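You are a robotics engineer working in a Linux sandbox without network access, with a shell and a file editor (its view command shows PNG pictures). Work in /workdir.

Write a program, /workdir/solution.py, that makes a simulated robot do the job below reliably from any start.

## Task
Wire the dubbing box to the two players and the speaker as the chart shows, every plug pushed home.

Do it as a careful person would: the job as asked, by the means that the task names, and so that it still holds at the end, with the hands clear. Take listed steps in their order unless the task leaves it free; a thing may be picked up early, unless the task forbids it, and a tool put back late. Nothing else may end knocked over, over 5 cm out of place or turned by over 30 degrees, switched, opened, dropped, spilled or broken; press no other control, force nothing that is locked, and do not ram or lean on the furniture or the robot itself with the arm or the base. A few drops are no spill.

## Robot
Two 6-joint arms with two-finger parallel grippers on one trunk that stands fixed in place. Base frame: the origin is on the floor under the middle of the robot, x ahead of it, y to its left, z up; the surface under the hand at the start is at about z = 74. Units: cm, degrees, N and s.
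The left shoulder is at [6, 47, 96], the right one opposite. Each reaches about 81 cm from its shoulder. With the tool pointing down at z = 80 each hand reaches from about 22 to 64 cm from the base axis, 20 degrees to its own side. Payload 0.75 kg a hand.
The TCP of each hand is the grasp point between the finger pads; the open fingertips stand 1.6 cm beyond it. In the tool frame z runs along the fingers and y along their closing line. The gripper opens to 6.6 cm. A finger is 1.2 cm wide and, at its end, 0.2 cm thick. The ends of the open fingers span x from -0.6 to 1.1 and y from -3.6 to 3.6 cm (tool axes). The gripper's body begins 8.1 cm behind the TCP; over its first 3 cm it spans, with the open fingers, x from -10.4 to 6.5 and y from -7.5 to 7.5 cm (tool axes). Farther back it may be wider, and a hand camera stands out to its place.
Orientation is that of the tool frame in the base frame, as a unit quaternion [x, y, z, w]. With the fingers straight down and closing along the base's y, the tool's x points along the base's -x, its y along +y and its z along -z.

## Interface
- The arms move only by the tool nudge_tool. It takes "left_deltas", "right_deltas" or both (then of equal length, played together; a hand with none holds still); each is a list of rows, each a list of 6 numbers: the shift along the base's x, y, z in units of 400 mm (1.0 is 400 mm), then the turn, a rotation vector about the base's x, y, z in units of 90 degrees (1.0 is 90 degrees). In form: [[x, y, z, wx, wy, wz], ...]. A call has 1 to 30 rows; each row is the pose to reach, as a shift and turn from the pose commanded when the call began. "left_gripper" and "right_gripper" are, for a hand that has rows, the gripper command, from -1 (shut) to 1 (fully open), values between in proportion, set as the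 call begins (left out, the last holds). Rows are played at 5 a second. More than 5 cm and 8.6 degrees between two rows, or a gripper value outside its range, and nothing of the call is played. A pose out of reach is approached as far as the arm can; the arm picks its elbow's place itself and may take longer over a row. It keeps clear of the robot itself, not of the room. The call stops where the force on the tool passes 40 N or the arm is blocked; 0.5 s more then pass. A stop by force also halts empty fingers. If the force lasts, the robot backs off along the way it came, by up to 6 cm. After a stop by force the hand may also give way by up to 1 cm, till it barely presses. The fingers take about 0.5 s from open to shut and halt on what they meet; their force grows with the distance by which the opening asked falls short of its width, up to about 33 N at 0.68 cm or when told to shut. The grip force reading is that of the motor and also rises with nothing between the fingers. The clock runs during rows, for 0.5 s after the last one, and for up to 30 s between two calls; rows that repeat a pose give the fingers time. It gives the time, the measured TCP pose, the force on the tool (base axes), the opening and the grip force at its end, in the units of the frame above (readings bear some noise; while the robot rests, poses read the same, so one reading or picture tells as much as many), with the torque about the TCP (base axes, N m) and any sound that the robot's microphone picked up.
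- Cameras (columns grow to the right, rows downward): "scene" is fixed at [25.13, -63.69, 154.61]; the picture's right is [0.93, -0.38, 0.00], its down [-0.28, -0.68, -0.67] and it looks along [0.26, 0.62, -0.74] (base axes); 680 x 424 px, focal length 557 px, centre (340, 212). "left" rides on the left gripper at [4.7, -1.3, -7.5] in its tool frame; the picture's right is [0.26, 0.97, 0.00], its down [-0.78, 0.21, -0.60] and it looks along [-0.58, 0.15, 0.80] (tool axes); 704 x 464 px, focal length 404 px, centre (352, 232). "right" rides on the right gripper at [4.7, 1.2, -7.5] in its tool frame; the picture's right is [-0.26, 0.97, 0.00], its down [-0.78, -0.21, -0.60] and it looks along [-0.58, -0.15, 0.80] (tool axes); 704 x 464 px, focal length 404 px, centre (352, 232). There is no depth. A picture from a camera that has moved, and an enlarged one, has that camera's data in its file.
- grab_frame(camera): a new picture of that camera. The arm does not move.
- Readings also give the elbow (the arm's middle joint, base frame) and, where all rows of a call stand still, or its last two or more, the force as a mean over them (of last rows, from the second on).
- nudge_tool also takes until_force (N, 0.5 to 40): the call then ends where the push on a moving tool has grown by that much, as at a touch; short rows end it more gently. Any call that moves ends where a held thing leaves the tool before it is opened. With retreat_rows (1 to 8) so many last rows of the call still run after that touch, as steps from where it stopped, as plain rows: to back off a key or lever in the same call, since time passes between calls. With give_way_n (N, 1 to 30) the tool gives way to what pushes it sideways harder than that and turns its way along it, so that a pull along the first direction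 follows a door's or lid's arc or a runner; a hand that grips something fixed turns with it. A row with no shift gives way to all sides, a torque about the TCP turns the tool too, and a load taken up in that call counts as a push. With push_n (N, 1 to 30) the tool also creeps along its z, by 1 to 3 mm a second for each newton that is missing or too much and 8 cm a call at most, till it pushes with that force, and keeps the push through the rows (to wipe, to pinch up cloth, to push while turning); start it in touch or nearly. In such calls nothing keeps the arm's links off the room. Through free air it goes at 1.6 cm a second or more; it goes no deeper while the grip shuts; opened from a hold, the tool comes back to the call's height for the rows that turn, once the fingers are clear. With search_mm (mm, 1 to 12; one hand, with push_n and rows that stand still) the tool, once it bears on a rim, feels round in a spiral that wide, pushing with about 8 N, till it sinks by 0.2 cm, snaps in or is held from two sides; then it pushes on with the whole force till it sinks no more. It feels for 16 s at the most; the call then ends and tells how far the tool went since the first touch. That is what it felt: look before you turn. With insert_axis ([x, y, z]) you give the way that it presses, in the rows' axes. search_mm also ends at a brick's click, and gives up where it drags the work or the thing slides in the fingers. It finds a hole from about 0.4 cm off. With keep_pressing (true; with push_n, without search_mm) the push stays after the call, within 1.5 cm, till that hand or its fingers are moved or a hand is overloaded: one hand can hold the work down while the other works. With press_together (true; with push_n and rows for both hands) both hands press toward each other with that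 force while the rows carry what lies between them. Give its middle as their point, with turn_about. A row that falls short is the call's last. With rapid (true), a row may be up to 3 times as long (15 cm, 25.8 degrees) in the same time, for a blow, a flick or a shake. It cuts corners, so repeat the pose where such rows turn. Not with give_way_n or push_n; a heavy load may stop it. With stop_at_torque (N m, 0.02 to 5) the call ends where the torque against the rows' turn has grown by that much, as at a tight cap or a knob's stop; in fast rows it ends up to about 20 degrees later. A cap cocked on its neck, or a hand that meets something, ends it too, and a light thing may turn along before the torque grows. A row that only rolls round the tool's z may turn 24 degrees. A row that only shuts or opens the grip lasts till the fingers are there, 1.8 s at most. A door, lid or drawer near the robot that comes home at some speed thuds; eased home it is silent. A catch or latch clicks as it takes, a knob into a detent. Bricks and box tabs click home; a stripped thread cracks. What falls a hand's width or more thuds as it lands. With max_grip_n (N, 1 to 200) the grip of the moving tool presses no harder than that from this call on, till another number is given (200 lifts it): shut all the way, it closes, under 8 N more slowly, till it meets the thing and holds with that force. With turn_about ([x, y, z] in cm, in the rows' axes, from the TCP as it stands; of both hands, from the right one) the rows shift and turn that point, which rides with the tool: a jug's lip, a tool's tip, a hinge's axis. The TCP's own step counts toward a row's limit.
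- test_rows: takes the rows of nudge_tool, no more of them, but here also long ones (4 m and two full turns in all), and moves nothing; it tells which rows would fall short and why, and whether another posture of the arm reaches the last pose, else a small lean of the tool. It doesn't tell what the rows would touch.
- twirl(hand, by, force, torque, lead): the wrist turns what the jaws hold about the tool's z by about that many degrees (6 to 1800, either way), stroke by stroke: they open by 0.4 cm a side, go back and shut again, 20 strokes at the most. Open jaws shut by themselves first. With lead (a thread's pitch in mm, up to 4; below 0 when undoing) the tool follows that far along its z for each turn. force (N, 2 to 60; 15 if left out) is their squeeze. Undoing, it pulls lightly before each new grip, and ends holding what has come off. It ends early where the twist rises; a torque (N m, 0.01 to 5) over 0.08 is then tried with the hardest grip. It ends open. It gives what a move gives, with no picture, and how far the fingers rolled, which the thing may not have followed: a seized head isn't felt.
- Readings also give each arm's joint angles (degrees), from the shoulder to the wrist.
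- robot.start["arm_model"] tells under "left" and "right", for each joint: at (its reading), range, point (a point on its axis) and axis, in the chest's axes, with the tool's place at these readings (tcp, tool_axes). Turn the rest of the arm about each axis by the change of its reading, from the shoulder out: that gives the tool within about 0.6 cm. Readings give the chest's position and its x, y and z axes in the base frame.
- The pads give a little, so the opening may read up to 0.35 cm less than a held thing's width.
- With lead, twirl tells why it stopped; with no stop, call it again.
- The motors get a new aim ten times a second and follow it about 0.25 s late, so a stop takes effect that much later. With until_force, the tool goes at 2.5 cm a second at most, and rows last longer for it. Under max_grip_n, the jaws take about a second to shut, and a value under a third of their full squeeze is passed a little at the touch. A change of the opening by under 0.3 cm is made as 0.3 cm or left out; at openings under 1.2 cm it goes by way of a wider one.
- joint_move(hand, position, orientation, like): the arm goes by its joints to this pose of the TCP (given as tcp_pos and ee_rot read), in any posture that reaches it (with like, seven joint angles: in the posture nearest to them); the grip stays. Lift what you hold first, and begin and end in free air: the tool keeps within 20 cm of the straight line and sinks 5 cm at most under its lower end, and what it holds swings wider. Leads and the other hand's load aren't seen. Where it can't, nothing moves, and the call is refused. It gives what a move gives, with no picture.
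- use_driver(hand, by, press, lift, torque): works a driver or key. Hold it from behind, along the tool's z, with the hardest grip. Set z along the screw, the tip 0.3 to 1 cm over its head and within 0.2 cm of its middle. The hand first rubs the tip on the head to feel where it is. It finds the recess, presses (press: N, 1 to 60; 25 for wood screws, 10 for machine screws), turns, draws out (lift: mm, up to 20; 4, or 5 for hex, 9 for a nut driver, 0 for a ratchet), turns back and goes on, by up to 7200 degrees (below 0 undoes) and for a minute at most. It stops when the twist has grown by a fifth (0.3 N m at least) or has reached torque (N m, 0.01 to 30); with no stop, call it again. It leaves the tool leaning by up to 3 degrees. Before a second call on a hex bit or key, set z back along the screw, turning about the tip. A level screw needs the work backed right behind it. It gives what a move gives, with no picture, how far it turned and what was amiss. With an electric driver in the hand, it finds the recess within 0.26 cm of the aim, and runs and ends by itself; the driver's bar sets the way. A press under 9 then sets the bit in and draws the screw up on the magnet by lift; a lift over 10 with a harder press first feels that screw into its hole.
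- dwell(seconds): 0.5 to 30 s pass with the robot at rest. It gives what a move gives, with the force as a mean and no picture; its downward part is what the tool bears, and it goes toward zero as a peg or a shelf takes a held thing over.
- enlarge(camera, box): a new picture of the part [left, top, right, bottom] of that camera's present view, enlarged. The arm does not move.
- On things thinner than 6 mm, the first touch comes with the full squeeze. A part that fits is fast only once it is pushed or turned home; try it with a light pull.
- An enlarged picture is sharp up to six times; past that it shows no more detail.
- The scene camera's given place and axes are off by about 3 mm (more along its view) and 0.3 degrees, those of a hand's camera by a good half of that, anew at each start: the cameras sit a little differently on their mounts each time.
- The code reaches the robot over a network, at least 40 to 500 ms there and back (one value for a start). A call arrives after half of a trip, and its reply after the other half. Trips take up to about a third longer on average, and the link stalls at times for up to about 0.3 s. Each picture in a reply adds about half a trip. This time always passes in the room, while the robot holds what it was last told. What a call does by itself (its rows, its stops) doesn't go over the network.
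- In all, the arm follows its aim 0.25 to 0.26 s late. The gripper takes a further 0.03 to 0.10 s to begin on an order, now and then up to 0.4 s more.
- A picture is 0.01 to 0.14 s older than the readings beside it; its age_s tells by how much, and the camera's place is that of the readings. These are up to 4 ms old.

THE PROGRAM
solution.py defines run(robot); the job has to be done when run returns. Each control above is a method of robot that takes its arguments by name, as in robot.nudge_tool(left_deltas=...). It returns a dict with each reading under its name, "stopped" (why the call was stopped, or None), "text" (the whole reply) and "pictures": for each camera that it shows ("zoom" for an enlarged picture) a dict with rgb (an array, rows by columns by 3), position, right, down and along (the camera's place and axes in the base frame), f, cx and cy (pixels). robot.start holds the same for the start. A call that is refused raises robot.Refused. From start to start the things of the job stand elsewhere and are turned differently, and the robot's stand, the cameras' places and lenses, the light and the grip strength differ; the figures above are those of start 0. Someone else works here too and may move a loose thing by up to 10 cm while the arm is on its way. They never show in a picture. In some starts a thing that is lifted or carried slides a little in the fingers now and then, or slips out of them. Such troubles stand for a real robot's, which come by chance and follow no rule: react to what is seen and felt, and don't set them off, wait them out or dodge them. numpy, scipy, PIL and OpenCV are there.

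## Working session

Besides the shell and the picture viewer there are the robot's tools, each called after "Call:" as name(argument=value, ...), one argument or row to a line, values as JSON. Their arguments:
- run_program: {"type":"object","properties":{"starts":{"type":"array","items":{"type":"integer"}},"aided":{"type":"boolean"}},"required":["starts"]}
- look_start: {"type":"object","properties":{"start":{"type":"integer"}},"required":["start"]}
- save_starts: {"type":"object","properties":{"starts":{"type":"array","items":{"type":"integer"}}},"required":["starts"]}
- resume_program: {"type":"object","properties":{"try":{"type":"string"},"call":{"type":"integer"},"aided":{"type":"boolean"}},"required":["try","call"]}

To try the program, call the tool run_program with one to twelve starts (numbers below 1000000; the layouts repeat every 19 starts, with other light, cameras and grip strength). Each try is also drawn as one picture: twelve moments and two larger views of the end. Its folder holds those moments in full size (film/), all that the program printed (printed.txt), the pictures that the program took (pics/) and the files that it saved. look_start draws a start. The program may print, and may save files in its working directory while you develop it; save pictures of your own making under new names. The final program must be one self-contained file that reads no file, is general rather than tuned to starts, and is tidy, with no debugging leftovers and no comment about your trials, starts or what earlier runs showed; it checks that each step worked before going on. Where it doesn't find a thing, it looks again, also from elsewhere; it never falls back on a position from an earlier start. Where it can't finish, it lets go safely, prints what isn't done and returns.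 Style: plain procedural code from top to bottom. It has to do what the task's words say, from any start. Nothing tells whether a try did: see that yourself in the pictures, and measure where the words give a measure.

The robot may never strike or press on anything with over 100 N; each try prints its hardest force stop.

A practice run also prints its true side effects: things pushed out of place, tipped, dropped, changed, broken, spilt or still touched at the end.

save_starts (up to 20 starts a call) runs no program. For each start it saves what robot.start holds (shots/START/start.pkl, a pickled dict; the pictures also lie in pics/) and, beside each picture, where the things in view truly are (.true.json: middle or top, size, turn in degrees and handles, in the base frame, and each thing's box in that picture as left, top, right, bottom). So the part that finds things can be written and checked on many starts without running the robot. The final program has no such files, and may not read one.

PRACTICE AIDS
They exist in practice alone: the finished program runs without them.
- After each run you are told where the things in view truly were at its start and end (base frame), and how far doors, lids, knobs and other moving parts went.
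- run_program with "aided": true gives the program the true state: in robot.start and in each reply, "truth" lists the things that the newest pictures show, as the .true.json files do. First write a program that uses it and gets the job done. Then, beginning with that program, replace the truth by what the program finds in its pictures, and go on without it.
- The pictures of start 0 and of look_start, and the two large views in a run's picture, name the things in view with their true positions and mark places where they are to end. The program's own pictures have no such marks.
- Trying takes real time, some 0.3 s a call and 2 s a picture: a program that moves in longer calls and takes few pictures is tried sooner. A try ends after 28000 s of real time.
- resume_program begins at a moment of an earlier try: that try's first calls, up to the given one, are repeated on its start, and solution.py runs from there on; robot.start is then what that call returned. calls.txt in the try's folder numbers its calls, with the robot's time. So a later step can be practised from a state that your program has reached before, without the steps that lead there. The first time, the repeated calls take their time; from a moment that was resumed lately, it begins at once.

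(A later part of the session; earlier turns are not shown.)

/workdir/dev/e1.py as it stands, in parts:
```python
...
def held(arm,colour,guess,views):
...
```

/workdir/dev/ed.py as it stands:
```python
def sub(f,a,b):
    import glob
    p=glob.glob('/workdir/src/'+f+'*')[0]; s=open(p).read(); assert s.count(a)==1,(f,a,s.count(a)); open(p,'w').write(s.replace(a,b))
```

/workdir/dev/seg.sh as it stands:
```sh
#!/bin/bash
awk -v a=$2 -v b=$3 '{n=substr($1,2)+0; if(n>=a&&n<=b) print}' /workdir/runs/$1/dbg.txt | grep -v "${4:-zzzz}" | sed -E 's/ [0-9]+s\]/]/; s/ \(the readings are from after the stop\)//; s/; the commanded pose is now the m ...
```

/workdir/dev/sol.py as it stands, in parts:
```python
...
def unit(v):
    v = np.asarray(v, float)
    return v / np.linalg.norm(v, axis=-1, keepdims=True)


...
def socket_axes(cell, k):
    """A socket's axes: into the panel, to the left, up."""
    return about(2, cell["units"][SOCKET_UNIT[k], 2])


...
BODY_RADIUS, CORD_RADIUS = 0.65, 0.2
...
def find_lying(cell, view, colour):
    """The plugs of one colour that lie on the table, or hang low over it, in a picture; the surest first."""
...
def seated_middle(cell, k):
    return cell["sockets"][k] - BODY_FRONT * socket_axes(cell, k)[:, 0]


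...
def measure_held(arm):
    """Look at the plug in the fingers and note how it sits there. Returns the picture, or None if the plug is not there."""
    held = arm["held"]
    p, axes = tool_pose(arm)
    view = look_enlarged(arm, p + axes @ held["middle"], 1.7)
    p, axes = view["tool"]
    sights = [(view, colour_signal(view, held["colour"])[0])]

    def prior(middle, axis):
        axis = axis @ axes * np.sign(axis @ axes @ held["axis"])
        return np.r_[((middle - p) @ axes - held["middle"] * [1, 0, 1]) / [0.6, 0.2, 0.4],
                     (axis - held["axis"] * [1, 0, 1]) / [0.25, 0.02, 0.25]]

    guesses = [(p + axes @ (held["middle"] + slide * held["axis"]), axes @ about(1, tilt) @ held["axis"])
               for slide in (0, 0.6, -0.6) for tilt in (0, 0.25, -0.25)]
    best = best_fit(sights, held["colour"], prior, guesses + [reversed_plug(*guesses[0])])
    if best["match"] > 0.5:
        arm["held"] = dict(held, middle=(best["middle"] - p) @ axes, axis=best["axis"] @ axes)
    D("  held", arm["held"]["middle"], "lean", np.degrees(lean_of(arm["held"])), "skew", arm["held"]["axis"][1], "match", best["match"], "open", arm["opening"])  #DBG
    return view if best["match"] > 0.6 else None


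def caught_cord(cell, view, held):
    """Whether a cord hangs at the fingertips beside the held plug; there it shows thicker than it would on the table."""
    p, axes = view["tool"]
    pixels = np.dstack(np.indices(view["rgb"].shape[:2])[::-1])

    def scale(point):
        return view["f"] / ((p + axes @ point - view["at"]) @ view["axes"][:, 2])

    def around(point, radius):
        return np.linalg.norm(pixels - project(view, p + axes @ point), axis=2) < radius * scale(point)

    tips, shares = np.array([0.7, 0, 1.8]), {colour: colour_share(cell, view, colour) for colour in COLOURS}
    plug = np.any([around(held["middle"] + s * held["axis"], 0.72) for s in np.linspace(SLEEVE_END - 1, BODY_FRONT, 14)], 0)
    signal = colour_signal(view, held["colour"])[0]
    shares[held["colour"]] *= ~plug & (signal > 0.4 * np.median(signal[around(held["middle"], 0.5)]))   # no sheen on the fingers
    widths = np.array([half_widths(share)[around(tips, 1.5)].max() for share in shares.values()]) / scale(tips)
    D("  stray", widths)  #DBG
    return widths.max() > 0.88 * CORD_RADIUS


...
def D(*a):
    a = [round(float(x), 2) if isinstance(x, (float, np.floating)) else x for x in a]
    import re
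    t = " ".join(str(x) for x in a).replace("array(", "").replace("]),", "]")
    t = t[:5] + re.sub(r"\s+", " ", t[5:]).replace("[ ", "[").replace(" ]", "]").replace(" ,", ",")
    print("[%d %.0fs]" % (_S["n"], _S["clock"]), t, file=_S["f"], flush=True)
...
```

```bash
cd /workdir && cat src/p5_a_planning.py src/p5_b_searching.py
```

```text
# ---------------------------------------------------------------- planning grasps

PLUGGING_LEANS = np.radians([25, 31, 37, 20])       # between the fingers and the normal to a plug that can be pushed in
OTHER_LEANS = np.radians([12, 0, -12, -25])
PICK_OPENING = 2.3
CORD_LENGTH = {"red": 27, "yellow": 28, "white": 44, "blue": 46, "orange": 65, "green": 74}


def lean_of(held):
    return np.arctan2(held["axis"][2], -held["axis"][0])


def ideal_hold(lean, backwards=False, along=-0.3):
    """A plug's pose in the tool frame when it is taken with this lean, so far along its body."""
    axis = np.array([-np.cos(lean), 0, np.sin(lean)]) * (-1 if backwards else 1)
    return {"middle": GRIP_POINT - along * axis, "axis": axis}


def holding_pose(held, middle, axis, roll):
    """The tool pose that gives a held plug this middle and axis, with the hand rolled about the plug."""
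    in_tool = unit([0, 1, 0] - held["axis"][1] * held["axis"]) * -np.sign(held["axis"][0])
    in_room = turn_matrix(roll * axis) @ unit(np.cross(UP, axis))
    axes = np.stack([axis, in_room, np.cross(axis, in_room)], 1) @ [held["axis"], in_tool, np.cross(held["axis"], in_tool)]
    return middle - axes @ held["middle"], axes


def above_table(cell, p, axes, gap):
    """The tool pose, raised if need be till the open fingertips are that far above the table."""
    lowest = (p + hand_points(PICK_OPENING)[:8] @ axes.T)[:, 2].min()
    return p + max(cell["table"] + gap - lowest, 0) * UP, axes


def best_roll(cell, arm, held, middle, axis, rolls, price):
    """The cost and the roll of the best way to hold a plug at a pose; price is the cost of a radian's roll, squared."""
    points, best = hand_points(PICK_OPENING), (np.inf, 0.0)
    for roll in sorted(np.radians(rolls), key=abs):
        if price * roll**2 < best[0]:
            p, axes = holding_pose(held, middle, axis, roll)
            cost = price * roll**2 + 0.5 * awkwardness(cell, arm, p - 2 * axis + 2 * UP, axes)
            if cost < best[0]:
                best = min(best, (cost + awkwardness(cell, arm, p, axes, points), roll))
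    return best


def picking(cell, arm, held, plug, steepest=14):
    return best_roll(cell, arm, held, plug["middle"], plug["axis"], range(-steepest, steepest + 1, 7), 40)


def plugging(cell, arm, held, k, short=0.0):
    """Cost and roll for a plug that is so far short of home. One that is held near its front only goes part of the way."""
    into, short = socket_axes(cell, k)[:, 0], short + max((GRIP_POINT - held["middle"]) @ held["axis"] + 0.35, 0)
    return best_roll(cell, arm, held, seated_middle(cell, k) - short * into, into, range(-45, 46, 5), 3)


def tries(cell, spot):
    """How often something has been tried at a spot."""
    return sum(np.linalg.norm((spot - other)[:2]) < 2 for other in cell["tried"])


def plan_move(cell, plugs, sockets, takers=HANDS):
    """Choose the plug to take next, the arm and grasp for it, and its socket.

    Where the arm that can reach a socket can't take the plug as it lies, the plug is first laid down elsewhere."""
    arms = cell["arms"].values()
    goals = [{"cost": plugging(cell, arm, ideal_hold(lean), k)[0] + 3 * abs(lean - PLUGGING_LEANS[0]),
              "plugger": arm, "lean": lean, "socket": k} for arm, lean, k in product(arms, PLUGGING_LEANS, sockets)]
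    goals = [goal for goal in goals if goal["cost"] < min(g["cost"] for g in goals if g["socket"] == goal["socket"]) + 3]
    plans = []
    for plug in plugs if goals else []:
        def far(goal):
            return 0.02 * np.linalg.norm(plug["middle"] - cell["sockets"][goal["socket"]])

        options = []
        for goal in goals:
            cost, roll = picking(cell, goal["plugger"], ideal_hold(goal["lean"]), plug)
            cost += 0.5 * goal["plugger"]["parked"] if goal["plugger"]["hand"] in takers else np.inf
            options.append(dict(goal, cost=goal["cost"] + far(goal) + cost, arm=goal["plugger"], direct=True,
                                grasp=(goal["lean"], False, roll)))
        if min(option["cost"] for option in options) == np.inf:
            goal = min(goals, key=lambda goal: goal["cost"] + 4 * far(goal))
            for hand, lean, backwards in product(takers, np.r_[PLUGGING_LEANS, OTHER_LEANS], (False, True)):
                arm = cell["arms"][hand]
                cost, roll = picking(cell, arm, ideal_hold(lean, backwards), plug, 28)
                options.append(dict(goal, cost=cost + abs(lean - 0.4) + 2 * backwards + 3 + 9 * (arm is goal["plugger"]),
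                                    arm=arm, direct=False, grasp=(lean, backwards, roll)))
        plan = dict(min(options, key=lambda option: option["cost"]), plug=plug)
        plan["cost"] += 10 * (1 - plug["sureness"]) + 8 * tries(cell, plug["middle"])
        plans.append(plan)
    return min(plans, key=lambda plan: plan["cost"], default=None)


def slack(cell, colour, spot):
    """How much of a lead's cord is left over when it runs straight from its plugged end to a spot."""
    ends = [seated_middle(cell, k) + SLEEVE_END * socket_axes(cell, k)[:, 0]
            for k in cell["wiring"][colour] if k in cell["plugged"]]
    return min([CORD_LENGTH[colour] - np.linalg.norm(spot - end) for end in ends], default=np.inf)


def plan_laying(cell, arm, plan):
    """The tool pose that lays the held plug down at a free place, for the plugging arm to take it from there."""
    colour, origin = plan["plug"]["colour"], plan["plug"]["middle"]
    others = [spot for spots in cell["last seen"].values() for spot in spots]
    options = []
    for x, y, heading in product(middle_line(cell) + np.arange(-9, 10, 3), range(-30, 31, 4), np.radians(range(-90, 91, 30))):
        spot = np.array([x, y, cell["table"] + BODY_RADIUS])
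        trailing = unit(spot - origin + 6 * plan["plug"]["axis"])
        cost = 0.02 * np.linalg.norm(spot - origin) + 0.05 * np.linalg.norm(spot - cell["sockets"][plan["socket"]])
        cost += 0.25 * max(18 - clearance(cell, spot), 0) + 0.8 * (1 - trailing @ level(heading))
        cost += 0.7 * max(8 - slack(cell, colour, spot + SLEEVE_END * level(heading)), 0)
        options.append((cost + sum(0.6 * max(8 - np.linalg.norm(spot - other), 0) for other in others), spot, heading))
    best = (np.inf, None)
    for cost, spot, heading in sorted(options, key=lambda option: option[0]):
        if cost > best[0] - 0.3:
            break
        laying, roll = best_roll(cell, arm, arm["held"], spot, level(heading), range(-36, 37, 12), 3)
        cost += laying
        for swing, weight in ((0, 0.6), (0.6, 0.25), (-0.6, 0.25)):
            if cost < best[0]:
                taking = picking(cell, plan["plugger"], ideal_hold(plan["lean"]), {"middle": spot, "axis": level(heading + swing)})
                cost += weight * (min(taking[0], 6) if swing else taking[0])
        if cost < best[0]:
            best = (cost, holding_pose(arm["held"], spot, level(heading), roll))
            chosen = (*spot[:2], np.degrees(heading), np.degrees(roll))  #DBG
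    if best[1] is not None: D("  lay at", np.array(chosen), "cost", best[0])  #DBG
    return best[1]


# ---------------------------------------------------------------- searching the table

def look_down(cell, spot, heading=0.0):
    """A picture of the table round a spot, by whichever arm has the better view of it."""
    spot = np.array([max(spot[0] - 2, PLATFORM_FRONT + 1.5), spot[1], cell["table"]])
    spot[0] -= np.clip(3 - clearance(cell, spot), 0, 10)
    lean = np.radians(np.interp(spot[0] - PLATFORM_FRONT, [2, 12], [-36, -12]))
    options = [(vantage(cell, arm, spot, 28, heading, lean, FULL_OPENING), arm) for arm in cell["arms"].values()
               if arm["side"] * spot[1] > -16]
    (cost, p, axes), arm = min(options, key=lambda option: option[0][0] + 1.5 * option[1]["parked"])
    return look(arm) if cost < np.inf and travel(cell, arm, p, axes, FULL_OPENING) else None


def near_edge(cell, step):
    """Points along the near edge of the table, as far as it is not under the robot's platform."""
    near, left = table_corner(cell)
    return np.array([(max(near, PLATFORM_FRONT) + 2, y, cell["table"]) for y in np.arange(left - 2, -62, -step)])


def sweep(cell, hints, heading=0.0):
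    """Pictures that together show the whole table in front of the units, beginning with the hinted spots."""
    grid = np.vstack([near_edge(cell, 4) + [x, 0, 0] for x in range(0, 40, 3)])
    hints = np.array([np.r_[hint[:2], cell["table"]] for hint in hints])
    unseen = np.vstack([hints, grid[clearance(cell, grid) > 3]])
    margin = np.array([[1.5, 2.5, 0], [1.5, -2.5, 0], [-1.5, 2.5, 0], [-1.5, -2.5, 0], [0, 0, 0]])
    while len(unseen):
        far = np.linalg.norm(unseen[:, None] - hints, axis=2).min(1)
        spot = unseen[far.argmin()]
        if far.min() > 0:
            spot = unseen[np.linalg.norm(unseen - spot, axis=1) < 14].mean(0)
        view = look_down(cell, spot, heading)
        apart = np.linalg.norm(unseen - spot, axis=1)
        seen = apart < apart.min() + 4
        if view:
            seen |= in_sight(cell, view, unseen[:, None] + margin).all(1) & (unit(unseen - view["at"])[:, 2] < -0.65)
            yield view
        unseen = unseen[~seen]


def loose_plugs(cell, view, colour):
    """The plugs of a colour in a picture, without those that stand in sockets."""
    seated = np.array([seated_middle(cell, k) - view["at"] for k in cell["wiring"][colour] if k in cell["plugged"]])
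    return [plug for plug in find_lying(cell, view, colour)
            if all(np.linalg.norm(np.cross(ray, unit(plug["middle"] - view["at"]))) > 1.6 for ray in seated)]


def find_plugs(cell, colour, count, mirages, heading=0.0):
    """Look for a lead's loose plugs: where they were last seen and, if none is there, all over the table."""
    hints = cell["last seen"][colour][::-1] or [np.array([middle_line(cell), 0, cell["table"]])]
    plugs = []
    number = 0  #DBG
    for number, view in enumerate(sweep(cell, hints, heading), 1):
        for plug in loose_plugs(cell, view, colour):
            if sum(np.linalg.norm(plug["middle"] - other["middle"]) < 2 for other in mirages) < 1 + (plug["sureness"] > 0.9):
                same = [other for other in plugs if np.linalg.norm((plug["middle"] - other["middle"])[:2]) < 1.2]
                if not same:
                    plugs.append(plug)
                elif plug["sureness"] > same[0]["sureness"]:
                    same[0].update(plug)
        sure = sum(plug["sureness"] > 0.8 for plug in plugs)
        if sure >= count or (sure and number >= len(hints)) or (plugs and colour != "white" and number > len(hints)):
            break
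    plugs = sorted(plugs, key=lambda plug: -plug["sureness"])
    D(" found", colour, number, [(f["middle"].round(1), int(np.degrees(bearing(f["axis"]))), round(float(f["sureness"]), 2)) for f in plugs[:3]], TRUE(colour))  #DBG
    return plugs[:count]


def look_closely(cell, arm, plug, backwards):
    """The plug as seen from just above it, or None if it is not there."""
    heading = bearing(plug["axis"]) + np.pi * backwards
    cost, p, axes = vantage(cell, arm, plug["middle"], 15, heading, 0, 5.0)
    if cost == np.inf or not travel(cell, arm, p, axes, 5.0):
        return None
    found = loose_plugs(cell, look(arm), plug["colour"])
    D("  close", cost, [(f["middle"], int(np.degrees(bearing(f["axis"]))), round(float(f["sureness"]), 2)) for f in found[:3]], TRUE(plug["colour"]))  #DBG
    found = [(np.linalg.norm(other["middle"] - plug["middle"]), other) for other in found
             if other["sureness"] > (0.7 if plug["colour"] == "white" else 0.6)]
    gap, nearest = min(found, key=lambda pair: pair[0] - 10 * pair[1]["sureness"], default=(np.inf, None))
    return nearest if gap < 5 else None


def along_cord(cell, plug):
    """Follow a cord by eye from its plug. Yields each picture, with the cord's points as far as they are known by then."""
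    colour, cord = plug["colour"], plug["middle"] + np.outer([SLEEVE_END + 1, SLEEVE_END], plug["axis"])
    for _ in range(6):
        heading = bearing(cord[-1] - cord[-2])
        view = look_down(cell, cord[-1] + 5 * level(heading))
        more = trace_cord(cell, view, colour, cord[-1], heading) if view else []
        if len(more) < 4 or len(cord) > CORD_LENGTH[colour]:
            return
        cord = np.vstack([cord[:-1], more])[:CORD_LENGTH[colour] + 1]
        yield view, cord[1:]


def hidden_plug(colour, before, last):
    """A stand-in for a plug, at the place where its cord is last seen."""
    axis = unit(last - before)
    D("  cord end", last, axis)  #DBG
    return {"colour": colour, "middle": last - SLEEVE_END * axis, "axis": axis, "hidden": True}


def hidden_ends(cell, colour, mirages):
    """Places from which to haul a lead in: where it leaves the open table, where a plug seemed to be, where it lies far out."""
    edge = near_edge(cell, 0.2) + CORD_RADIUS * UP
    for spot in near_edge(cell, 7)[1::2]:
        view = look_down(cell, spot + [6, 0, 0])
        shares = sample(colour_share(cell, view, colour), project(view, edge)) * in_sight(cell, view, edge) if view else []
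        for crossing in edge[find_peaks(shares, height=0.6, distance=15)[0]]:
            cord = max((trace_cord(cell, view, colour, crossing, heading) for heading in (0, 0.9, -0.9)), key=len)
            if len(cord) > 2:
                yield hidden_plug(colour, cord[2], cord[0])
    for plug in mirages:
        yield dict(plug, hidden=True)
    for k in set(cell["wiring"][colour]) & set(cell["plugged"]):
        seated = {"colour": colour, "middle": seated_middle(cell, k), "axis": socket_axes(cell, k)[:, 0]}
        for _, cord in list(along_cord(cell, seated))[-1:]:
            far = np.argmax([np.linalg.norm(point - cord[0]) - 5 * tries(cell, point) for point in cord[1:]])
            yield hidden_plug(colour, cord[far], cord[far + 1])
```

```bash
cd /workdir && cat src/p5_c_handling.py
```

```text
# ---------------------------------------------------------------- taking and laying down

HIGHEST_LIFT, HIGHEST_HOIST = 56.0, 70.0    # above the table, of a lead held by a plug and by its cord
SNAG = 7            # N; a rise of the pull that tells of a caught cord
LIGHT_GRIP = 6      # N; a lead that catches on something slips out of this grip before it can drag a unit along


def grip_place(cell, plug):
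    """How far along its body a plug is best taken, with the least of other cords in the fingers' way."""
    view = plug["sights"][0][0]
    mask, places = lead_mask(cell, view), np.array([-0.4, -0.65, -0.1, -0.9])
    taken = np.array([clutter(view, mask, plug["middle"] + s * plug["axis"], plug["axis"], 0.85) for s in places])
    D("  clutter", taken)  #DBG
    return places[np.argmin(taken + 0.2 * np.abs(places - places[0]))]


def close_on(arm, p, axes):
    """Lower the open fingers to a pose and shut them. False if they don't get there."""
    above = p + 1.4 * unit(UP - axes[2, 1] * axes[:, 1])
    for _ in range(3):
        if not move(arm, (above, axes), opening=PICK_OPENING):
            return False
        aside = abs((tool_pose(arm)[0] - p) @ axes[:, 1])
        if aside < 0.2:
            break
    if aside > 0.6 or not move(arm, (p, axes), step=0.4, load=np.zeros(6)):
        return False
    D("  down", (tool_pose(arm)[0] - p) @ axes, (tool_pose(arm)[0] - p)[2], arm["force"])  #DBG
    if arm["force"][2] > 20:
        ease_off(arm)
    return -1.0 < (tool_pose(arm)[0] - p)[2] < 0.75 and grip(arm, 0)


def pick_up(cell, arm, plug, lean, backwards, roll):
    """Take a lying plug by its body and lift it."""
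    held = dict(ideal_hold(lean, backwards, grip_place(cell, plug)), colour=plug["colour"])
    p, axes = holding_pose(held, plug["middle"], plug["axis"], roll)
    if not travel(cell, arm, p + 1.3 * (UP - axes[:, 2]), axes, 3.0):
        return False
    view = look(arm)
    sight = (view, colour_signal(view, plug["colour"])[0])
    again = fit_lying(cell, plug["sights"] + [sight], plug["colour"], plug["middle"], plug["axis"])
    D("  pick refit", again["middle"] - plug["middle"], "h", again["middle"][2] - cell["table"], "pitch", again["axis"][2], again["match"], plug["match"])  #DBG
    if again["match"] < 0.62 * plug["match"]:
        return False
    p, axes = above_table(cell, *holding_pose(held, again["middle"] - 0.1 * UP, again["axis"], roll), -0.3 - 0.5 * abs(roll))
    if not close_on(arm, p, axes) or not 0.95 < arm["opening"] < 1.4:
        D("  bad grip", arm["opening"])  #DBG
        let_go(arm)
        return False
    arm["held"] = dict(held, middle=held["middle"] - max((tool_pose(arm)[0] - p)[2], 0) * UP @ axes)
    return lift_clear(cell, arm, plug)


def lift_clear(cell, arm, plug):
    """Lift the plug just taken. If another cord comes up with it, put it back and have it towed out from there."""
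    p, axes = tool_pose(arm)
    for lift in (2 * (UP - axes[:, 2]), 4 * UP):
        view = shift_tool(arm, lift, step=1.0) and measure_held(arm)
        if not view or tries(cell, plug["middle"]) > 2 or not caught_cord(cell, view, arm["held"]):
            return bool(view)
    D("  CAUGHT")  #DBG
    move(arm, (p + 1.2 * UP, axes), step=1.0, load=np.zeros(6))
    let_go(arm)
    if tries(cell, plug["middle"]) == 0:
        cell["tried"].append(plug["middle"])
    return False


def let_go(arm):
    """Open the fingers a little and draw them back."""
    arm["held"] = None
    for _ in range(3):
        if arm["opening"] < PICK_OPENING - 0.4:
            grip(arm, PICK_OPENING, max_grip_n=200)
    return shift_tool(arm, 1.2 * UP - 2.8 * tool_pose(arm)[1][:, 2], step=1.0)


def carry(cell, arm, p, axes):
    """Lift the held plug till its lead hangs clear of the others. Come down to a pose so that the cord is laid out behind."""
    colour = arm["held"]["colour"]
    over = p - min(0.3 * CORD_LENGTH[colour], 15) * unit(axes @ arm["held"]["axis"] * [1, 1, 0])
    over[0] = max(over[0] - max(12 - clearance(cell, over), 0), min(p[0], PLATFORM_FRONT + 16))
    out = (over - arm["shoulder"]) * [1, 1, 0]
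    over -= unit(out) * max(np.linalg.norm(out) - max(np.linalg.norm((p - arm["shoulder"])[:2]), 48), 0)
    tops = np.array([tool_pose(arm)[0], over])
    tops[0, 0] = max(tops[0, 0], middle_line(cell))
    cell["last seen"][colour][-1] = over
    for top in tops:
        top[2] = cell["table"] + min(CORD_LENGTH[colour] + 11, HIGHEST_LIFT) / (1 + cell["slips"] % 3)
        while slack(cell, colour, top) < 6 + 0.15 * CORD_LENGTH[colour] and top[2] > cell["table"] + CRUISE_HEIGHT:
            top[2] -= 1
    D("  carry", tops[0].round(), tops[1].round(), p.round())  #DBG
    arrived = go_round(cell, arm, p, axes, 0, tops, max_grip_n=LIGHT_GRIP)
    grip(arm, 0, max_grip_n=200)
    return arrived and arm["opening"] > 0.15


def lay_down(cell, arm, plan):
    """Lay the held plug on the table: at a handy place, or failing that, where it lay."""
    plug = plan["plug"]
    back = holding_pose(arm["held"], plug["middle"], plug["axis"], plan["grasp"][2])
    for pose in (plan_laying(cell, arm, plan), back):
        if pose and arm["opening"] > 0.15 and carry(cell, arm, pose[0] + 3 * UP, pose[1]):
            move(arm, above_table(cell, *pose, 0.3), step=0.8, load=np.zeros(6))
            return True
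    return False


def plan_pinch(cell, view, cord, pull=np.zeros(3)):
    """At which of these points a cord is best pinched for a pull, with which arm and in what pose. None if at none."""
    mask, least, best = lead_mask(cell, view), np.inf, None
    for k in range(2, len(cord) - 1):
        axis = unit(cord[k - 1] - cord[k + 1])
        cost = 0.15 * k + 10 * clutter(view, mask, cord[k], axis, 0.6) + 3 * tries(cell, cord[k])
        for arm, lean, backwards in product(cell["arms"].values(), np.radians([0, 20, -20]), (False, True)):
            if cost < least:
                held = ideal_hold(lean, backwards, 0.0)
                taking, roll = best_roll(cell, arm, held, cord[k] + 0.3 * UP, axis, (0, 6, -6), 80)
                taking += cost + abs(lean) + 0.5 * arm["parked"]
                p, axes = holding_pose(held, cord[k] + 0.3 * UP, axis, roll)
                if taking < least and pull.any():
                    taking += awkwardness(cell, arm, *towing_pose(arm, p, axes, pull + 3 * UP), hand_points(PICK_OPENING))
                if taking < least:
                    least, best = taking, (k, arm, p, axes)
    D("  tow", len(cord), least, best and best[0])  #DBG
    return best


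def towing_pose(arm, p, axes, shift):
    return forward(arm, raised(arm, inverse(arm, p, axes), p + shift))


def plan_pull(cell, plug, behind, arm, p, axes):
    """The best shift of a tool that holds a cord so far behind its plug. It never stretches the cord from its plugged end."""
    colour, hidden, points = plug["colour"], "hidden" in plug, hand_points(PICK_OPENING)
    spot, pulls = p + axes @ GRIP_POINT, []
    tail = min(slack(cell, colour, spot), CORD_LENGTH[colour]) if hidden else behind - SLEEVE_END
    for length, heading in product(range(9, 42, 4), np.radians(range(0, 360, 10))):
        pull = length * level(heading)
        towards, spare = spot + pull - plug["middle"], slack(cell, colour, spot + pull) - tail
        drawn = np.linalg.norm(towards) - tail
        after = plug["middle"] + max(drawn, 0) * unit(towards)
        cost = 0.3 * max(abs(after[0] - middle_line(cell)) - 4, 0) + 0.1 * max(12 - abs(after[1]), abs(after[1]) - 35, 0)
        cost += 0.5 * max(7 - drawn, 0) + max(3 - spare, 0) + 0.08 * length
        if hidden:      # a hanging end slides back unless the cord is laid out well away from the edge
            cost += 0.3 * max(middle_line(cell) + 4 - (spot + pull)[0], 0) + 0.25 * min(spare, 30)
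        if spare > 0 and clearance(cell, spot + pull) > 6:
            pulls.append((cost, pull))
    best = (np.inf, None)
    for cost, pull in sorted(pulls, key=lambda option: option[0]):
        if cost < best[0]:
            poses = [towing_pose(arm, p, axes, shift) for shift in (0.4 * pull + 2 * UP, pull)]
            cost += max(awkwardness(cell, arm, *pose, points) for pose in poses) + np.linalg.norm(poses[1][0] - p - pull)
            best = (cost, pull) if cost < best[0] else best
    D("  pull", best[0], spot, best[1])  #DBG
    return best[1]


def plan_hoist(cell, plug, arm, p, axes):
    """The place, within a cord's reach from its plugged end, from which most of its hanging end comes up on the table."""
    colour, points = plug["colour"], hand_points(PICK_OPENING)
    tail = min(slack(cell, colour, p), CORD_LENGTH[colour])
    shifts = np.array(list(product(range(0, 34, 3), range(-36, 37, 6), np.arange(10, HIGHEST_HOIST, 3))))
    tops = shifts + [middle_line(cell), p[1], cell["table"]]
    drawn = np.linalg.norm((tops - plug["middle"]) * [1, 0.5, 1], axis=1)
    for top in tops[np.argsort(np.abs(min(tail, HIGHEST_LIFT) + 8 - drawn) + np.abs(shifts) @ [0.2, 0.1, 0])]:
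        if slack(cell, colour, top) > tail + 2:
            pose = towing_pose(arm, p, axes, top - p)
            if np.linalg.norm(pose[0] - top) < 1.5 and awkwardness(cell, arm, *pose, points, 3.0) < np.inf:
                D("  hoist to", top, "tail", tail, "drawn", np.linalg.norm((top - plug["middle"]) * [1, 0.5, 1]))  #DBG
                return top
    return None


def take_cord(cell, arm, p, axes):
    """Pinch a cord and lift it a little, in a light grip. One that stands off the table is felt for higher up."""
    cell["tried"].append(p + axes @ GRIP_POINT)
    if not travel(cell, arm, p + 2.5 * UP, axes, PICK_OPENING):
        return False
    p, axes = above_table(cell, p - UP, axes, -0.3)
    if close_on(arm, p, axes):
        for _ in range(4):
            if arm["opening"] < 0.1:
                grip(arm, PICK_OPENING)
                shift_tool(arm, 0.6 * UP, step=0.3)
                grip(arm, 0)
        D("  cord grip", tool_pose(arm)[0] - p, arm["opening"], arm["force"])  #DBG
        if 0.1 <= arm["opening"] < 0.55 and move(arm, (p + 2 * UP, axes), step=1.2, max_grip_n=LIGHT_GRIP):
            return True
    let_go(arm)
    return False


def drag_cord(cell, arm, pull):
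    """Draw the pinched cord over the table, as far as it doesn't snag."""
    p, axes = tool_pose(arm)
    shifts = np.linspace(2 * unit(pull), pull + UP, int(np.linalg.norm(pull) / 9.5) + 2)
    first, *stages = (towing_pose(arm, p, axes, shift) for shift in shifts)
    move(arm, first, step=1.2)
    cell["snags"] += not all(move(arm, stage, until_force=SNAG + 2 * min(cell["snags"], 3)) for stage in stages)
    D("  towed", arm["opening"], tool_pose(arm)[0] - p)  #DBG
    look(arm)  #DBG


def hoist_cord(cell, arm, *places):
    """Take the pinched cord through the air, to one place after another."""
    p, axes = tool_pose(arm)
    for place in places:
        go_round(cell, arm, *towing_pose(arm, p, axes, place - p), None)
        D("  at", tool_pose(arm)[0], arm["opening"])  #DBG
        arm["robot"].grab_frame(camera="scene")  #DBG


def tow(cell, plug):
    """Draw a plug that can't be taken as it lies into the open, by its cord."""
    for view, cord in along_cord(cell, plug):
        pinch = plan_pinch(cell, view, cord)
        pull = pinch and plan_pull(cell, plug, *pinch)
        if pull is not None:
            _, arm, p, axes = pinch
            top = plan_hoist(cell, plug, arm, p, axes) if "hidden" in plug else None
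            if not take_cord(cell, arm, p, axes):
                return False
            if top is None:
                drag_cord(cell, arm, pull)
            else:
                hoist_cord(cell, arm, top, p + pull + 2 * UP)
            cell["last seen"][plug["colour"]].append(plug["middle"] + 0.5 * pull)
            return let_go(arm)
    return False


def haul_in(cell, colour, mirages=()):
    """Draw in a lead whose loose end is out of sight or out of reach. False if its cord can't be had anywhere."""
    return any(tow(cell, end) for end in hidden_ends(cell, colour, mirages))


def unweave(cell, colour, others):
    """Lift a lead out by its bight if it crosses all these others. Caught up with them, it could slide off the table."""
    cell["tried"] = []
    for _ in range(3):
        plugs = find_plugs(cell, colour, 1, [])
        traces = list(along_cord(cell, plugs[0])) if plugs else []
        D(" WEAVE", [[int(cords_cross(cell, view, colour, other)) for view, _ in traces] for other in others], [len(cord) for _, cord in traces])  #DBG
        if not all(any(cords_cross(cell, view, colour, other) for view, _ in traces) for other in others):
            return
        cord = traces[-1][1]
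        bight = np.argmax(np.linalg.norm(cord - cord[0], axis=1))
        y, outward = cord[bight, 1], np.sign(cord[bight, 1] - cord[0, 1])
        over, end = (np.array([middle_line(cell), np.clip(y + way * outward, -52, 30), cell["table"]]) for way in (-15, 31))
        view = look_down(cell, cord[bight])
        pinch = view and plan_pinch(cell, view, cord[max(bight - 3, 0):bight + 4], end - cord[bight])
        D("  bight", cord[bight], over, end, pinch and pinch[1]["hand"])  #DBG
        if pinch and take_cord(cell, *pinch[1:]):
            hoist_cord(cell, pinch[1], over + 30 * UP, over + HIGHEST_HOIST * UP, end + 4 * UP)
            let_go(pinch[1])
            cell["last seen"][colour] = [end - [0, 32 * outward, 0]]
            return
```

```bash
cd /workdir && cat src/p6_plugging.py
```

```text
# ---------------------------------------------------------------- plugging in

PIN_LENGTH = PIN_TIP - BODY_FRONT
BODY_PUSH, SLEEVE_PUSH = 20.0, 36.0     # the hardest push (N) with the fingers on a plug's body, and behind it

# Where the pin is aimed in one attempt after another: outward and up from the hole (cm). A pin that misses slides down.
AIMS = [(0.02, 0.07), (0.03, 0.13), (0.0, 0.04), (0.09, 0.17), (-0.07, 0.1), (0.02, -0.07), (0.02, 0.25)]


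def sits_well(held):
    """Whether a plug sits deep enough in the fingers, and stands out of them far enough, to be pushed in."""
    offset = GRIP_POINT - held["middle"]
    along = offset @ held["axis"]
    return -1.6 < along < 0.45 and (offset - along * held["axis"])[2] > -0.6 and 0.15 < lean_of(held) < 0.85


def pin_offset(arm, socket):
    """Where the held plug's tip is from the socket's mouth: into the panel, to the left, up."""
    p, axes = tool_pose(arm)
    return (p + axes @ (arm["held"]["middle"] + PIN_TIP * arm["held"]["axis"]) - socket["place"]) @ socket["axes"]


def pin_pose(arm, socket, offset):
    into = socket["axes"][:, 0]
    return holding_pose(arm["held"], socket["place"] + socket["axes"] @ offset - PIN_TIP * into, into, socket["roll"])


def line_up(arm, socket, aim):
    """Bring the pin before the hole in short steps, all one way, so that no joint has to turn back at the end.

    The arm's trim makes up for what such approaches have missed by."""
    for _ in range(5):
        for depth in (-1.2, -0.95, -0.7, -0.48, -0.28):
            if not move(arm, pin_pose(arm, socket, [depth, *(aim + arm["trim"])])):
                return False
            D("    hover", pin_offset(arm, socket))  #DBG
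        miss = pin_offset(arm, socket)[1:] - aim
        D("    trim", arm["trim"], miss)  #DBG
        if abs(miss[0]) < 0.13 and -0.07 < miss[1] < 0.13:
            break
        arm["trim"] = np.clip(arm["trim"] - 0.4 * np.clip(miss, -0.2, 0.2), -0.15, 0.15)
    return True


def enter(arm, socket, aim):
    """Start the pin into its hole with a light push. False if it bears on the panel."""
    reached = pin_offset(arm, socket)[0]
    for depth, force in ((0.15, 0), (0.45, 1), (0.65, 3), (0.7, 6), (0.7, 6)):
        before, load = reached, lead_for(arm, GRIP_POINT, force * socket["axes"][:, 0])
        going = move(arm, pin_pose(arm, socket, [min(depth, before + 0.45), *((aim + 0.6 * arm["trim"]) * (force < 3))]), step=0.25, load=load)
        reached, *aside = pin_offset(arm, socket)
        D("    enter", force, pin_offset(arm, socket), arm["force"] @ socket["axes"])  #DBG
        if not going or reached > 0.55 or (force and np.linalg.norm(aside) > 0.3) or (force > 3 and reached < before + 0.15):
            break
    return reached > 0.38


def push(arm, into, force, hardest, farthest):
    """Push the plug in the fingers harder step by step, steering against drift. True when it is heard to snap home."""
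    start, gone, steer = tool_pose(arm)[0], 0.0, np.zeros(3)
    axes0 = tool_pose(arm)[1]  #DBG
    for _ in range(24):
        last = "snap" in arm["heard"]
        going = shift_tool(arm, 0.12 * into, load=lead_for(arm, GRIP_POINT, force * into + steer))
        moved = tool_pose(arm)[0] - start
        D("    push", force, moved @ about(2, bearing(into)), arm["force"] @ about(2, bearing(into)), arm["opening"], steer[1:], np.degrees(turn_vector(tool_pose(arm)[1] @ axes0.T)).round())  #DBG
        force += 3 * ("snap" not in arm["heard"] and moved @ into - gone < 0.22)
        gone = moved @ into
        steer = np.clip(steer - 8 * (moved - gone * into), -0.2 * force, 0.2 * force)
        if last or not going or force > hardest or gone > farthest or arm["opening"] < 0.3:
            break
    ease_off(arm)
    return "snap" in arm["heard"]


def note_slide(cell, k, beyond):
    """A unit slides along under a hard push. Correct its place by how far the plug went beyond home, and aside."""
    shift = [max(beyond[0], 0), beyond[1] * (abs(beyond[1]) > 0.5), 0]
    shift_unit(cell, SOCKET_UNIT[k], socket_axes(cell, k) @ shift)


def plug_in(cell, arm, k):
    """Carry the held plug to a socket, push it in and let go of it. False if it is still in the fingers, or lost."""
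    lost_sight, panel = False, None
    arm["heard"].discard("snap")
    for attempt, aim in enumerate(np.array(AIMS) * [arm["side"], 1]):
        cost, roll = plugging(cell, arm, arm["held"], k)
        if cost == np.inf:
            cost, roll = plugging(cell, arm, arm["held"], k, 0.5)
        if cost == np.inf or not sits_well(arm["held"]):
            D("  can't plug", cost, sits_well(arm["held"]))  #DBG
            return False
        socket = {"place": cell["sockets"][k], "axes": socket_axes(cell, k), "roll": roll}
        into = socket["axes"][:, 0]
        p, axes = pin_pose(arm, socket, about(0, roll) @ [-1.5 - 0.8 * lost_sight, 0.55 * arm["side"] * (-1) ** (attempt // 2 + 1), -0.6])
        if attempt == 0 and not carry(cell, arm, p - 2 * into + 2 * UP, axes):
            return False
        if not (arm["opening"] > 0.9 and move(arm, (p, axes)) and measure_held(arm) and sits_well(arm["held"])):
            return False
        view = look_enlarged(arm, socket["place"], 3.0)
        place, seen = measure_collar(view, socket["place"], bearing(into), SOCKET_SHADE[k], 0.8 + 0.8 * lost_sight)
        D("  collar", SOCKET_NAME[k], (place - cell["sockets"][k]) @ socket["axes"], seen, "roll", np.degrees(roll), "cost", cost, np.degrees(joints(arm)).round())  #DBG
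        lost_sight = seen < 0.33
        if lost_sight:
            if shift_tool(arm, 2.5 * UP - 3 * into):
                locate_unit(cell, look(arm), SOCKET_UNIT[k])
            continue
        if np.linalg.norm((place - socket["place"])[:2]) > 0.9 and attempt < 4:
            shift_unit(cell, SOCKET_UNIT[k], place - socket["place"])
            continue
        ray = unit(place - view["at"])
        socket["place"] = place + ray * (0.15 if panel is None else (panel - place @ into) / (ray @ into))
        if not line_up(arm, socket, aim):
            continue
        if enter(arm, socket, aim):
            cell["plugged"][k] = push(arm, into, 5.0, BODY_PUSH, PIN_LENGTH + 0.6 - pin_offset(arm, socket)[0])
            note_slide(cell, k, pin_offset(arm, socket) - [PIN_LENGTH + 0.3, 0, 0])
            D("  HOME", arm["hand"], arm["held"]["colour"], k, attempt, cell["plugged"][k], pin_offset(arm, socket))  #DBG
            let_go(arm)
            return True
        ease_off(arm)
        offset = pin_offset(arm, socket)
        panel = socket["place"] @ into + np.clip(offset[0] - 0.03, -0.2, 0.2)
        move(arm, pin_pose(arm, socket, offset * [0, 1, 1] - [1, 0, 0]), step=0.5)
    return False


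def look_at_socket(cell, k):
    """A picture of a socket from above, by the arm that has the better view of it."""
    heading = cell["units"][SOCKET_UNIT[k], 2]
    options = [(vantage(cell, arm, seated_middle(cell, k), 16, heading, np.radians(15), 5.5), arm)
               for arm in cell["arms"].values()]
    (cost, p, axes), arm = min(options, key=lambda option: option[0][0] + 1.5 * option[1]["parked"])
    return look(arm) if cost < np.inf and travel(cell, arm, p, axes, 5.5) else None


def inspect(cell, k, colour):
    """Look at a socket and note if it is empty, or if its plug is plainly not home. Returns the plug, if it shows."""
    view = look_at_socket(cell, k)
    if view is None:
        return None
    empty = locate_unit(cell, view, SOCKET_UNIT[k])
    plug = find_standing(cell, view, k, colour)
    if plug["match"] < 0.75 and k not in empty and colour != "white":
        plug = max(plug, find_standing(cell, view, k, colour, (1.1, -1.1, 1.8, -1.8)), key=lambda fit: fit["match"])
    D("  inspect", SOCKET_NAME[k], cell["plugged"][k], "empty", np.array(empty), "gap", plug["gap"], "match", plug["match"], "rim", plug["rim"], (plug["middle"] - seated_middle(cell, k)) @ socket_axes(cell, k), plug["axis"] @ socket_axes(cell, k))  #DBG
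    if plug["match"] > 0.6:
        if min(plug["match"], plug["rim"]) > 0.85 and plug["gap"] > 0.25:
            cell["plugged"][k] = False
        moved = plug["middle"] + (BODY_FRONT + plug["gap"]) * plug["axis"] - cell["sockets"][k]
        if min(plug["match"], plug["rim"]) > 0.8 and np.linalg.norm(moved[:2]) > 0.7:
            shift_unit(cell, SOCKET_UNIT[k], moved)
        return plug
    if k in empty:
        del cell["plugged"][k]
    return None


def push_by_sleeve(cell, k, plug):
    """Push a standing plug in, with the fingers round its sleeve and against its body. True if they got to push."""
    around = dict(cell, plugged=[other for other in cell["plugged"] if other != k])
    options = []
    for arm, lean in product(cell["arms"].values(), PLUGGING_LEANS):
        held = ideal_hold(lean, False, -2.6)
        held["middle"] -= [0, 0, 0.45]
        cost, roll = plugging(around, arm, held, k)
        options.append((cost + 3 * abs(lean - PLUGGING_LEANS[0]) + arm["parked"], arm, held, roll))
    cost, arm, held, roll = min(options, key=lambda option: option[0])
    p, axes = holding_pose(held, plug["middle"], unit(plug["axis"] * [1, 1, 0]), roll)
    if cost == np.inf or not travel(around, arm, p - 2.8 * axes[:, 2], axes, 3.0):
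        return False
    plug = find_standing(cell, look(arm), k, plug["colour"])
    D("  above", plug["gap"], plug["match"], plug["rim"], np.degrees(roll), cost)  #DBG
    if min(plug["match"], plug["rim"]) < 0.5:
        return False
    into = unit(plug["axis"] * [1, 1, 0])
    p, axes = holding_pose(held, plug["middle"], plug["axis"], roll)
    arm["heard"].discard("snap")
    taken = close_on(arm, p, axes) and 0.3 < arm["opening"] < 1.0
    D("  sleeve", arm["hand"][0], (tool_pose(arm)[0] - p) @ axes, arm["opening"], plug["gap"])  #DBG
    if taken:
        before = tool_pose(arm)[0]
        cell["plugged"][k] = push(arm, into, 9.0, SLEEVE_PUSH, plug["gap"] + 2.0)
        note_slide(cell, k, (tool_pose(arm)[0] - before - (plug["gap"] + 0.7) * into) @ socket_axes(cell, k))
    D("  pressed", cell["plugged"][k], arm["opening"])  #DBG
    let_go(arm)
    return taken


def press_home(cell, k, colour):
    """See to it that the plug in a socket is home: heard to snap, or pushed hard and seen to lie against its collar."""
    pushed = False
    for _ in range(4):
        plug = inspect(cell, k, colour)
        if plug and pushed and abs(plug["gap"]) < 0.07 and min(plug["match"], plug["rim"]) > 0.8:
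            cell["plugged"][k] = True
        if plug is None or cell["plugged"][k]:
            return
        pushed = push_by_sleeve(cell, k, plug)
        if cell["plugged"][k]:
            return
```

```bash
cd /workdir && ls runs | tail -15 && python3 - <<'E'
import re,glob
rows=[]
for d in sorted(glob.glob('runs/03[0-9]_start*')):
    try: L=open(d+'/printed.txt').read().splitlines()
    except: continue
    for i,l in enumerate(L):
        if ' stray ' in l:
            m=re.search(r'match ([\d.]+)',L[i-1])
            w=[float(x) for x in re.findall(r'[\d.]+',l.split('stray')[1])]
            if m and w: rows.append((d[5:],float(m.group(1)),max(w)))
print(len(rows))
for r in rows:
    if r[1]<0.75: print(r)
E
```

```text
037_start2606
037_start2624
037_start2643
039_start240
039_start241
039_start242
039_start243
039_start244
039_start245
039_start246
039_start247
039_start248
039_start249
039_start250
039_start2586
0
```

```bash
cd /workdir && grep -n -B1 "stray" runs/039_start244/printed.txt | head -8 | cut -c1-200; cat src/dbg.py | head -30
```

```text
import pickle, time, traceback
np.set_printoptions(precision=2, suppress=True, linewidth=220)
_S = {"n": 0, "log": [], "f": None, "truth": None, "clock": 0}
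def D(*a):
    a = [round(float(x), 2) if isinstance(x, (float, np.floating)) else x for x in a]
    import re
    t = " ".join(str(x) for x in a).replace("array(", "").replace("]),", "]")
    t = t[:5] + re.sub(r"\s+", " ", t[5:]).replace("[ ", "[").replace(" ]", "]").replace(" ,", ",")
    print("[%d %.0fs]" % (_S["n"], _S["clock"]), t, file=_S["f"], flush=True)
class _Proxy:
    def __init__(s, robot): s._r = robot; s.start = robot.start; s.Refused = robot.Refused
    def __getattr__(s, name):
        def call(**kw):
            r = getattr(s._r, name)(**kw)
            _S["n"] += 1; _S["truth"] = r.get("truth"); _S["clock"] = r.get("clock", _S["clock"])
            e = {k: v for k, v in r.items() if k != "pictures"}
            e["pictures"] = {c: dict(p, rgb=cv2.imencode(".jpg", np.ascontiguousarray(p["rgb"][:, :, ::-1]), [1, 96, cv2.IMWRITE_JPEG_SAMPLING_FACTOR, cv2.IMWRITE_JPEG_SAMPLING_FACTOR_444])[1]) for c, p in r["pictures"].items()}
            _S["log"].append((_S["n"], name, kw, e))
            return r
        return call
def KEEP(name, value): _S["log"].append((_S["n"], "keep", name, pickle.loads(pickle.dumps(value))))
def logged(fn):
    def wrapped(robot):
        _S["f"] = open("dbg.txt", "w"); _S["truth"] = robot.start.get("truth")
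        try: fn(_Proxy(robot))
        except Exception:
            D(traceback.format_exc()); raise
        finally: pickle.dump((robot.start, _S["log"]), open("log.pkl", "wb"))
    return wrapped
```

```bash
cd /workdir && python3 - <<'E'
import re,glob
rows=[]
for d in sorted(glob.glob('runs/03[0-9]_start*')):
    try: L=open(d+'/dbg.txt').read().splitlines()
    except: continue
    for i,l in enumerate(L):
        if ' stray ' in l:
            m=re.search(r'match ([\d.]+)',L[i-1])
            w=[float(x) for x in re.findall(r'[\d.]+',l.split('stray')[1])]
            if m and w: rows.append((d[5:],l.split()[0],float(m.group(1)),max(w)))
print(len(rows))
for r in rows:
    if r[2]<0.75: print(r)
E
```

```text
483
('031_start230', '[278', 0.64, 0.14)
('031_start234', '[502', 0.72, 0.27)
('031_start234', '[504', 0.64, 0.26)
('031_start234', '[569', 0.72, 0.0)
('034_start2396', '[265', 0.72, 0.28)
('034_start2396', '[340', 0.64, 0.21)
('034_start2396', '[342', 0.68, 0.2)
('034_start2415', '[304', 0.65, 0.37)
('034_start2415', '[432', 0.64, 0.26)
('034_start2415', '[434', 0.72, 0.25)
('034_start2415', '[476', 0.68, 0.3)
('034_start2415', '[478', 0.64, 0.29)
('037_start2586', '[688', 0.65, 0.02)
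('037_start2606', '[351', 0.72, 0.0)
('037_start2643', '[682', 0.72, 0.0)
('039_start240', '[281', 0.68, 0.21)
('039_start241', '[399', 0.72, 0.27)
('039_start243', '[486', 0.72, 0.11)
('039_start244', '[54', 0.72, 0.15)
('039_start244', '[274', 0.64, 0.0)
('039_start244', '[621', 0.62, 0.15)
('039_start244', '[638', 0.72, 0.28)
('039_start248', '[259', 0.68, 0.03)
('039_start248', '[477', 0.65, 0.29)
('039_start248', '[512', 0.72, 0.24)
('039_start248', '[752', 0.69, 0.16)
('039_start2586', '[291', 0.68, 0.24)
```

```bash
cd /workdir && python3 - <<'E'
import sys; sys.path.insert(0,'dev')
from ed import *
sub('p4', '''axis=best["axis"] @ axes)
    D("  held"''', '''axis=best["axis"] @ axes, match=best["match"])
    D("  held"''')
sub('p4', '''    return widths.max() > 0.88 * CORD_RADIUS''', '''    return widths.max() > (0.88 if held["match"] > 0.7 else 0.65) * CORD_RADIUS''')
sub('p5_b', '''    seated = np.array([seated_middle(cell, k) - view["at"] for k in cell["wiring"][colour] if k in cell["plugged"]])
    return [plug for plug in find_lying(cell, view, colour)
            if all(np.linalg.norm(np.cross(ray, unit(plug["middle"] - view["at"]))) > 1.6 for ray in seated)]
''', '''    def stands_in(plug, k):
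        apart = np.linalg.norm(np.cross(seated_middle(cell, k) - view["at"], unit(plug["middle"] - view["at"])))
        return apart < (4.0 if plug["axis"] @ socket_axes(cell, k)[:, 0] > 0.85 else 1.6)

    return [plug for plug in find_lying(cell, view, colour)
            if not any(stands_in(plug, k) for k in cell["wiring"][colour] if k in cell["plugged"])]
''')
E
grep -n '"slips"\|"snags"\|"heard"' src/*.py | cut -c1-170; W=170 dev/seg.sh 039_start244 615 700 | head -70
```

```text
src/dbg.py:38:    for a in cell["arms"].values(): a["robot"] = robot; a["heard"] = set(); take_readings(a, r); a.setdefault("aim", a["read"])
src/p1_arm.py:122:           "load": np.zeros(6), "held": None, "parked": False, "heard": set(), "bumps": 0, "trim": np.zeros(2)}
src/p1_arm.py:138:    arm["heard"] |= {sound for sound in ("snap", "pop") if sound in reply["text"]}
src/p5_c_handling.py:92:        top[2] = cell["table"] + min(CORD_LENGTH[colour] + 11, HIGHEST_LIFT) / (1 + cell["slips"] % 3)
src/p5_c_handling.py:203:    cell["snags"] += not all(move(arm, stage, until_force=SNAG + 2 * min(cell["snags"], 3)) for stage in stages)
src/p6_plugging.py:65:        last = "snap" in arm["heard"]
src/p6_plugging.py:69:        force += 3 * ("snap" not in arm["heard"] and moved @ into - gone < 0.22)
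src/p6_plugging.py:75:    return "snap" in arm["heard"]
src/p6_plugging.py:87:    arm["heard"].discard("snap")
src/p6_plugging.py:180:    arm["heard"].discard("snap")
src/p7_job.py:75:        cell["slips"] += plan["direct"]
src/p7_job.py:78:            cell["slips"] += not plan["direct"]
src/p7_job.py:136:            if not any("pop" in arm["heard"] for arm in arms):      # a plug that pops out is seen to first
src/p7_job.py:140:            arm["heard"].clear()
src/p7_job.py:143:        if must_stop(cell) or not left_to_do(cell) and not any("pop" in arm["heard"] for arm in arms):
[616]   pick refit [-0.04 -0.02 0.05] h 0.36 pitch -0.04 0.88 0.9
[618]   down [0.01 0.01 -0.19] 0.17 [-6.1 -5.9 9.6]
[621]   held [-0.73 -0.13 1.73] lean 17.64 skew -0.05 match 0.62 open 1.2
[621]   stray [0. 0. 0. 0.15 0. 0.]
[621]   lay at [33.39 10. 60. 0.] cost 2.12
[621]   carry [36. -23. 130.] [33. -4. 129.] [33. 9. 79.]
[622]    !! right ['heard: thud', 'stopped in row 11 (right hand): the held thing left the tool'] [35.66 -22.89 101.31]
[623]  LOST
[627]  found green 1 [([36.6, -20.2, 74.7] 118, 1.0), ([54.9, -18.3, 75.5] 7, 0.98), ([34.1, -16.6, 74.8] 65, 0.61)] 
[629]   close 0.0 [([36.54, -19.97, 74.48] 114, 1.0)] 
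[629]  PLAN green right for left speaker INPUT [25. 0. 0.] 3.04
[629]   clutter [0. 0. 0. 0.]
[631]   pick refit [0.03 -0.13 0.35] h 0.57 pitch -0.28 1.0 1.0
[633]   down [0.09 0.07 -0.04] 0.02 [-3.9 -4.3 2.7]
[636]   held [-0.15 0.03 1.23] lean 24.6 skew 0.01 match 0.84 open 1.16
[636]   stray [0. 0. 0. 0.3 0. 0.]
[638]   held [-0.17 0.02 1.29] lean 23.46 skew 0.0 match 0.72 open 1.16
[638]   stray [0. 0. 0. 0.28 0. 0.]
[638]   CAUGHT
[643]  found green 1 [([37., -20.4, 74.6] 120, 1.0), ([54.8, -18.7, 75.5] 9, 0.99)] 
[645]   close 0.0 [([36.93, -20.19, 74.45] 119, 1.0)] 
[645]  PLAN green right for left speaker INPUT [25. 0. 0.] 19.04
[647]   tow 32 0.53 3
[647]   pull 0.72 [39.83 -24.86 74.86] [-3.08 -8.46 0.]
[650]   down [0.12 0.09 -0.2] 0.2 [-6.5 -5.8 8.5]
[651]   cord grip [0.13 -0.03 0.18] 0.17 [-5.31 -5.6 6.51]
[654]   towed 0.29 [-3.02 -8.3 1.23]
[659]  found green 1 [([54.9, -18.1, 75.6] 7, 0.99), ([35.1, -28., 74.8] 68, 0.86)] 
[659]  PLAN green left direct speaker INPUT [25. 0. 0.] inf
[661]   tow 32 0.83 5
[661]   pull 1.36 [48.08 -20.35 74.86] [-16.74 -2.95 0.]
[664]   down [-0.13 0.24 -0.52] 0.52 [-13.9 -6.6 11.5]
[677]   cord grip [0.08 1.03 2.85] 0.11 [2.25 2. -1.14]
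[680]    !! right ["stopped in row 2 (right hand): the force on the tool changed by as much as was asked; the commanded pose now lies on the row's line, as far along as t
[680]   towed 0.21 [-0.13 -0.02 1.17]
[685]  found green 1 [([53.6, -18.6, 75.7] 8, 0.94), ([34.8, -28.1, 74.6] 66, 0.8)] 
[685]  PLAN green left direct speaker INPUT [25. 0. 0.] inf
[687]   tow 31 0.9 6
[687]   pull 1.35 [45.97 -21.04 74.86] [-13. 0. 0.]
[690]   down [-0.06 -0.03 -0.23] 0.23 [-9.4 -7.2 6.9]
[700]   cord grip [0.82 0.38 2.73] 0.13 [-0.88 -0.29 -1.63]
```

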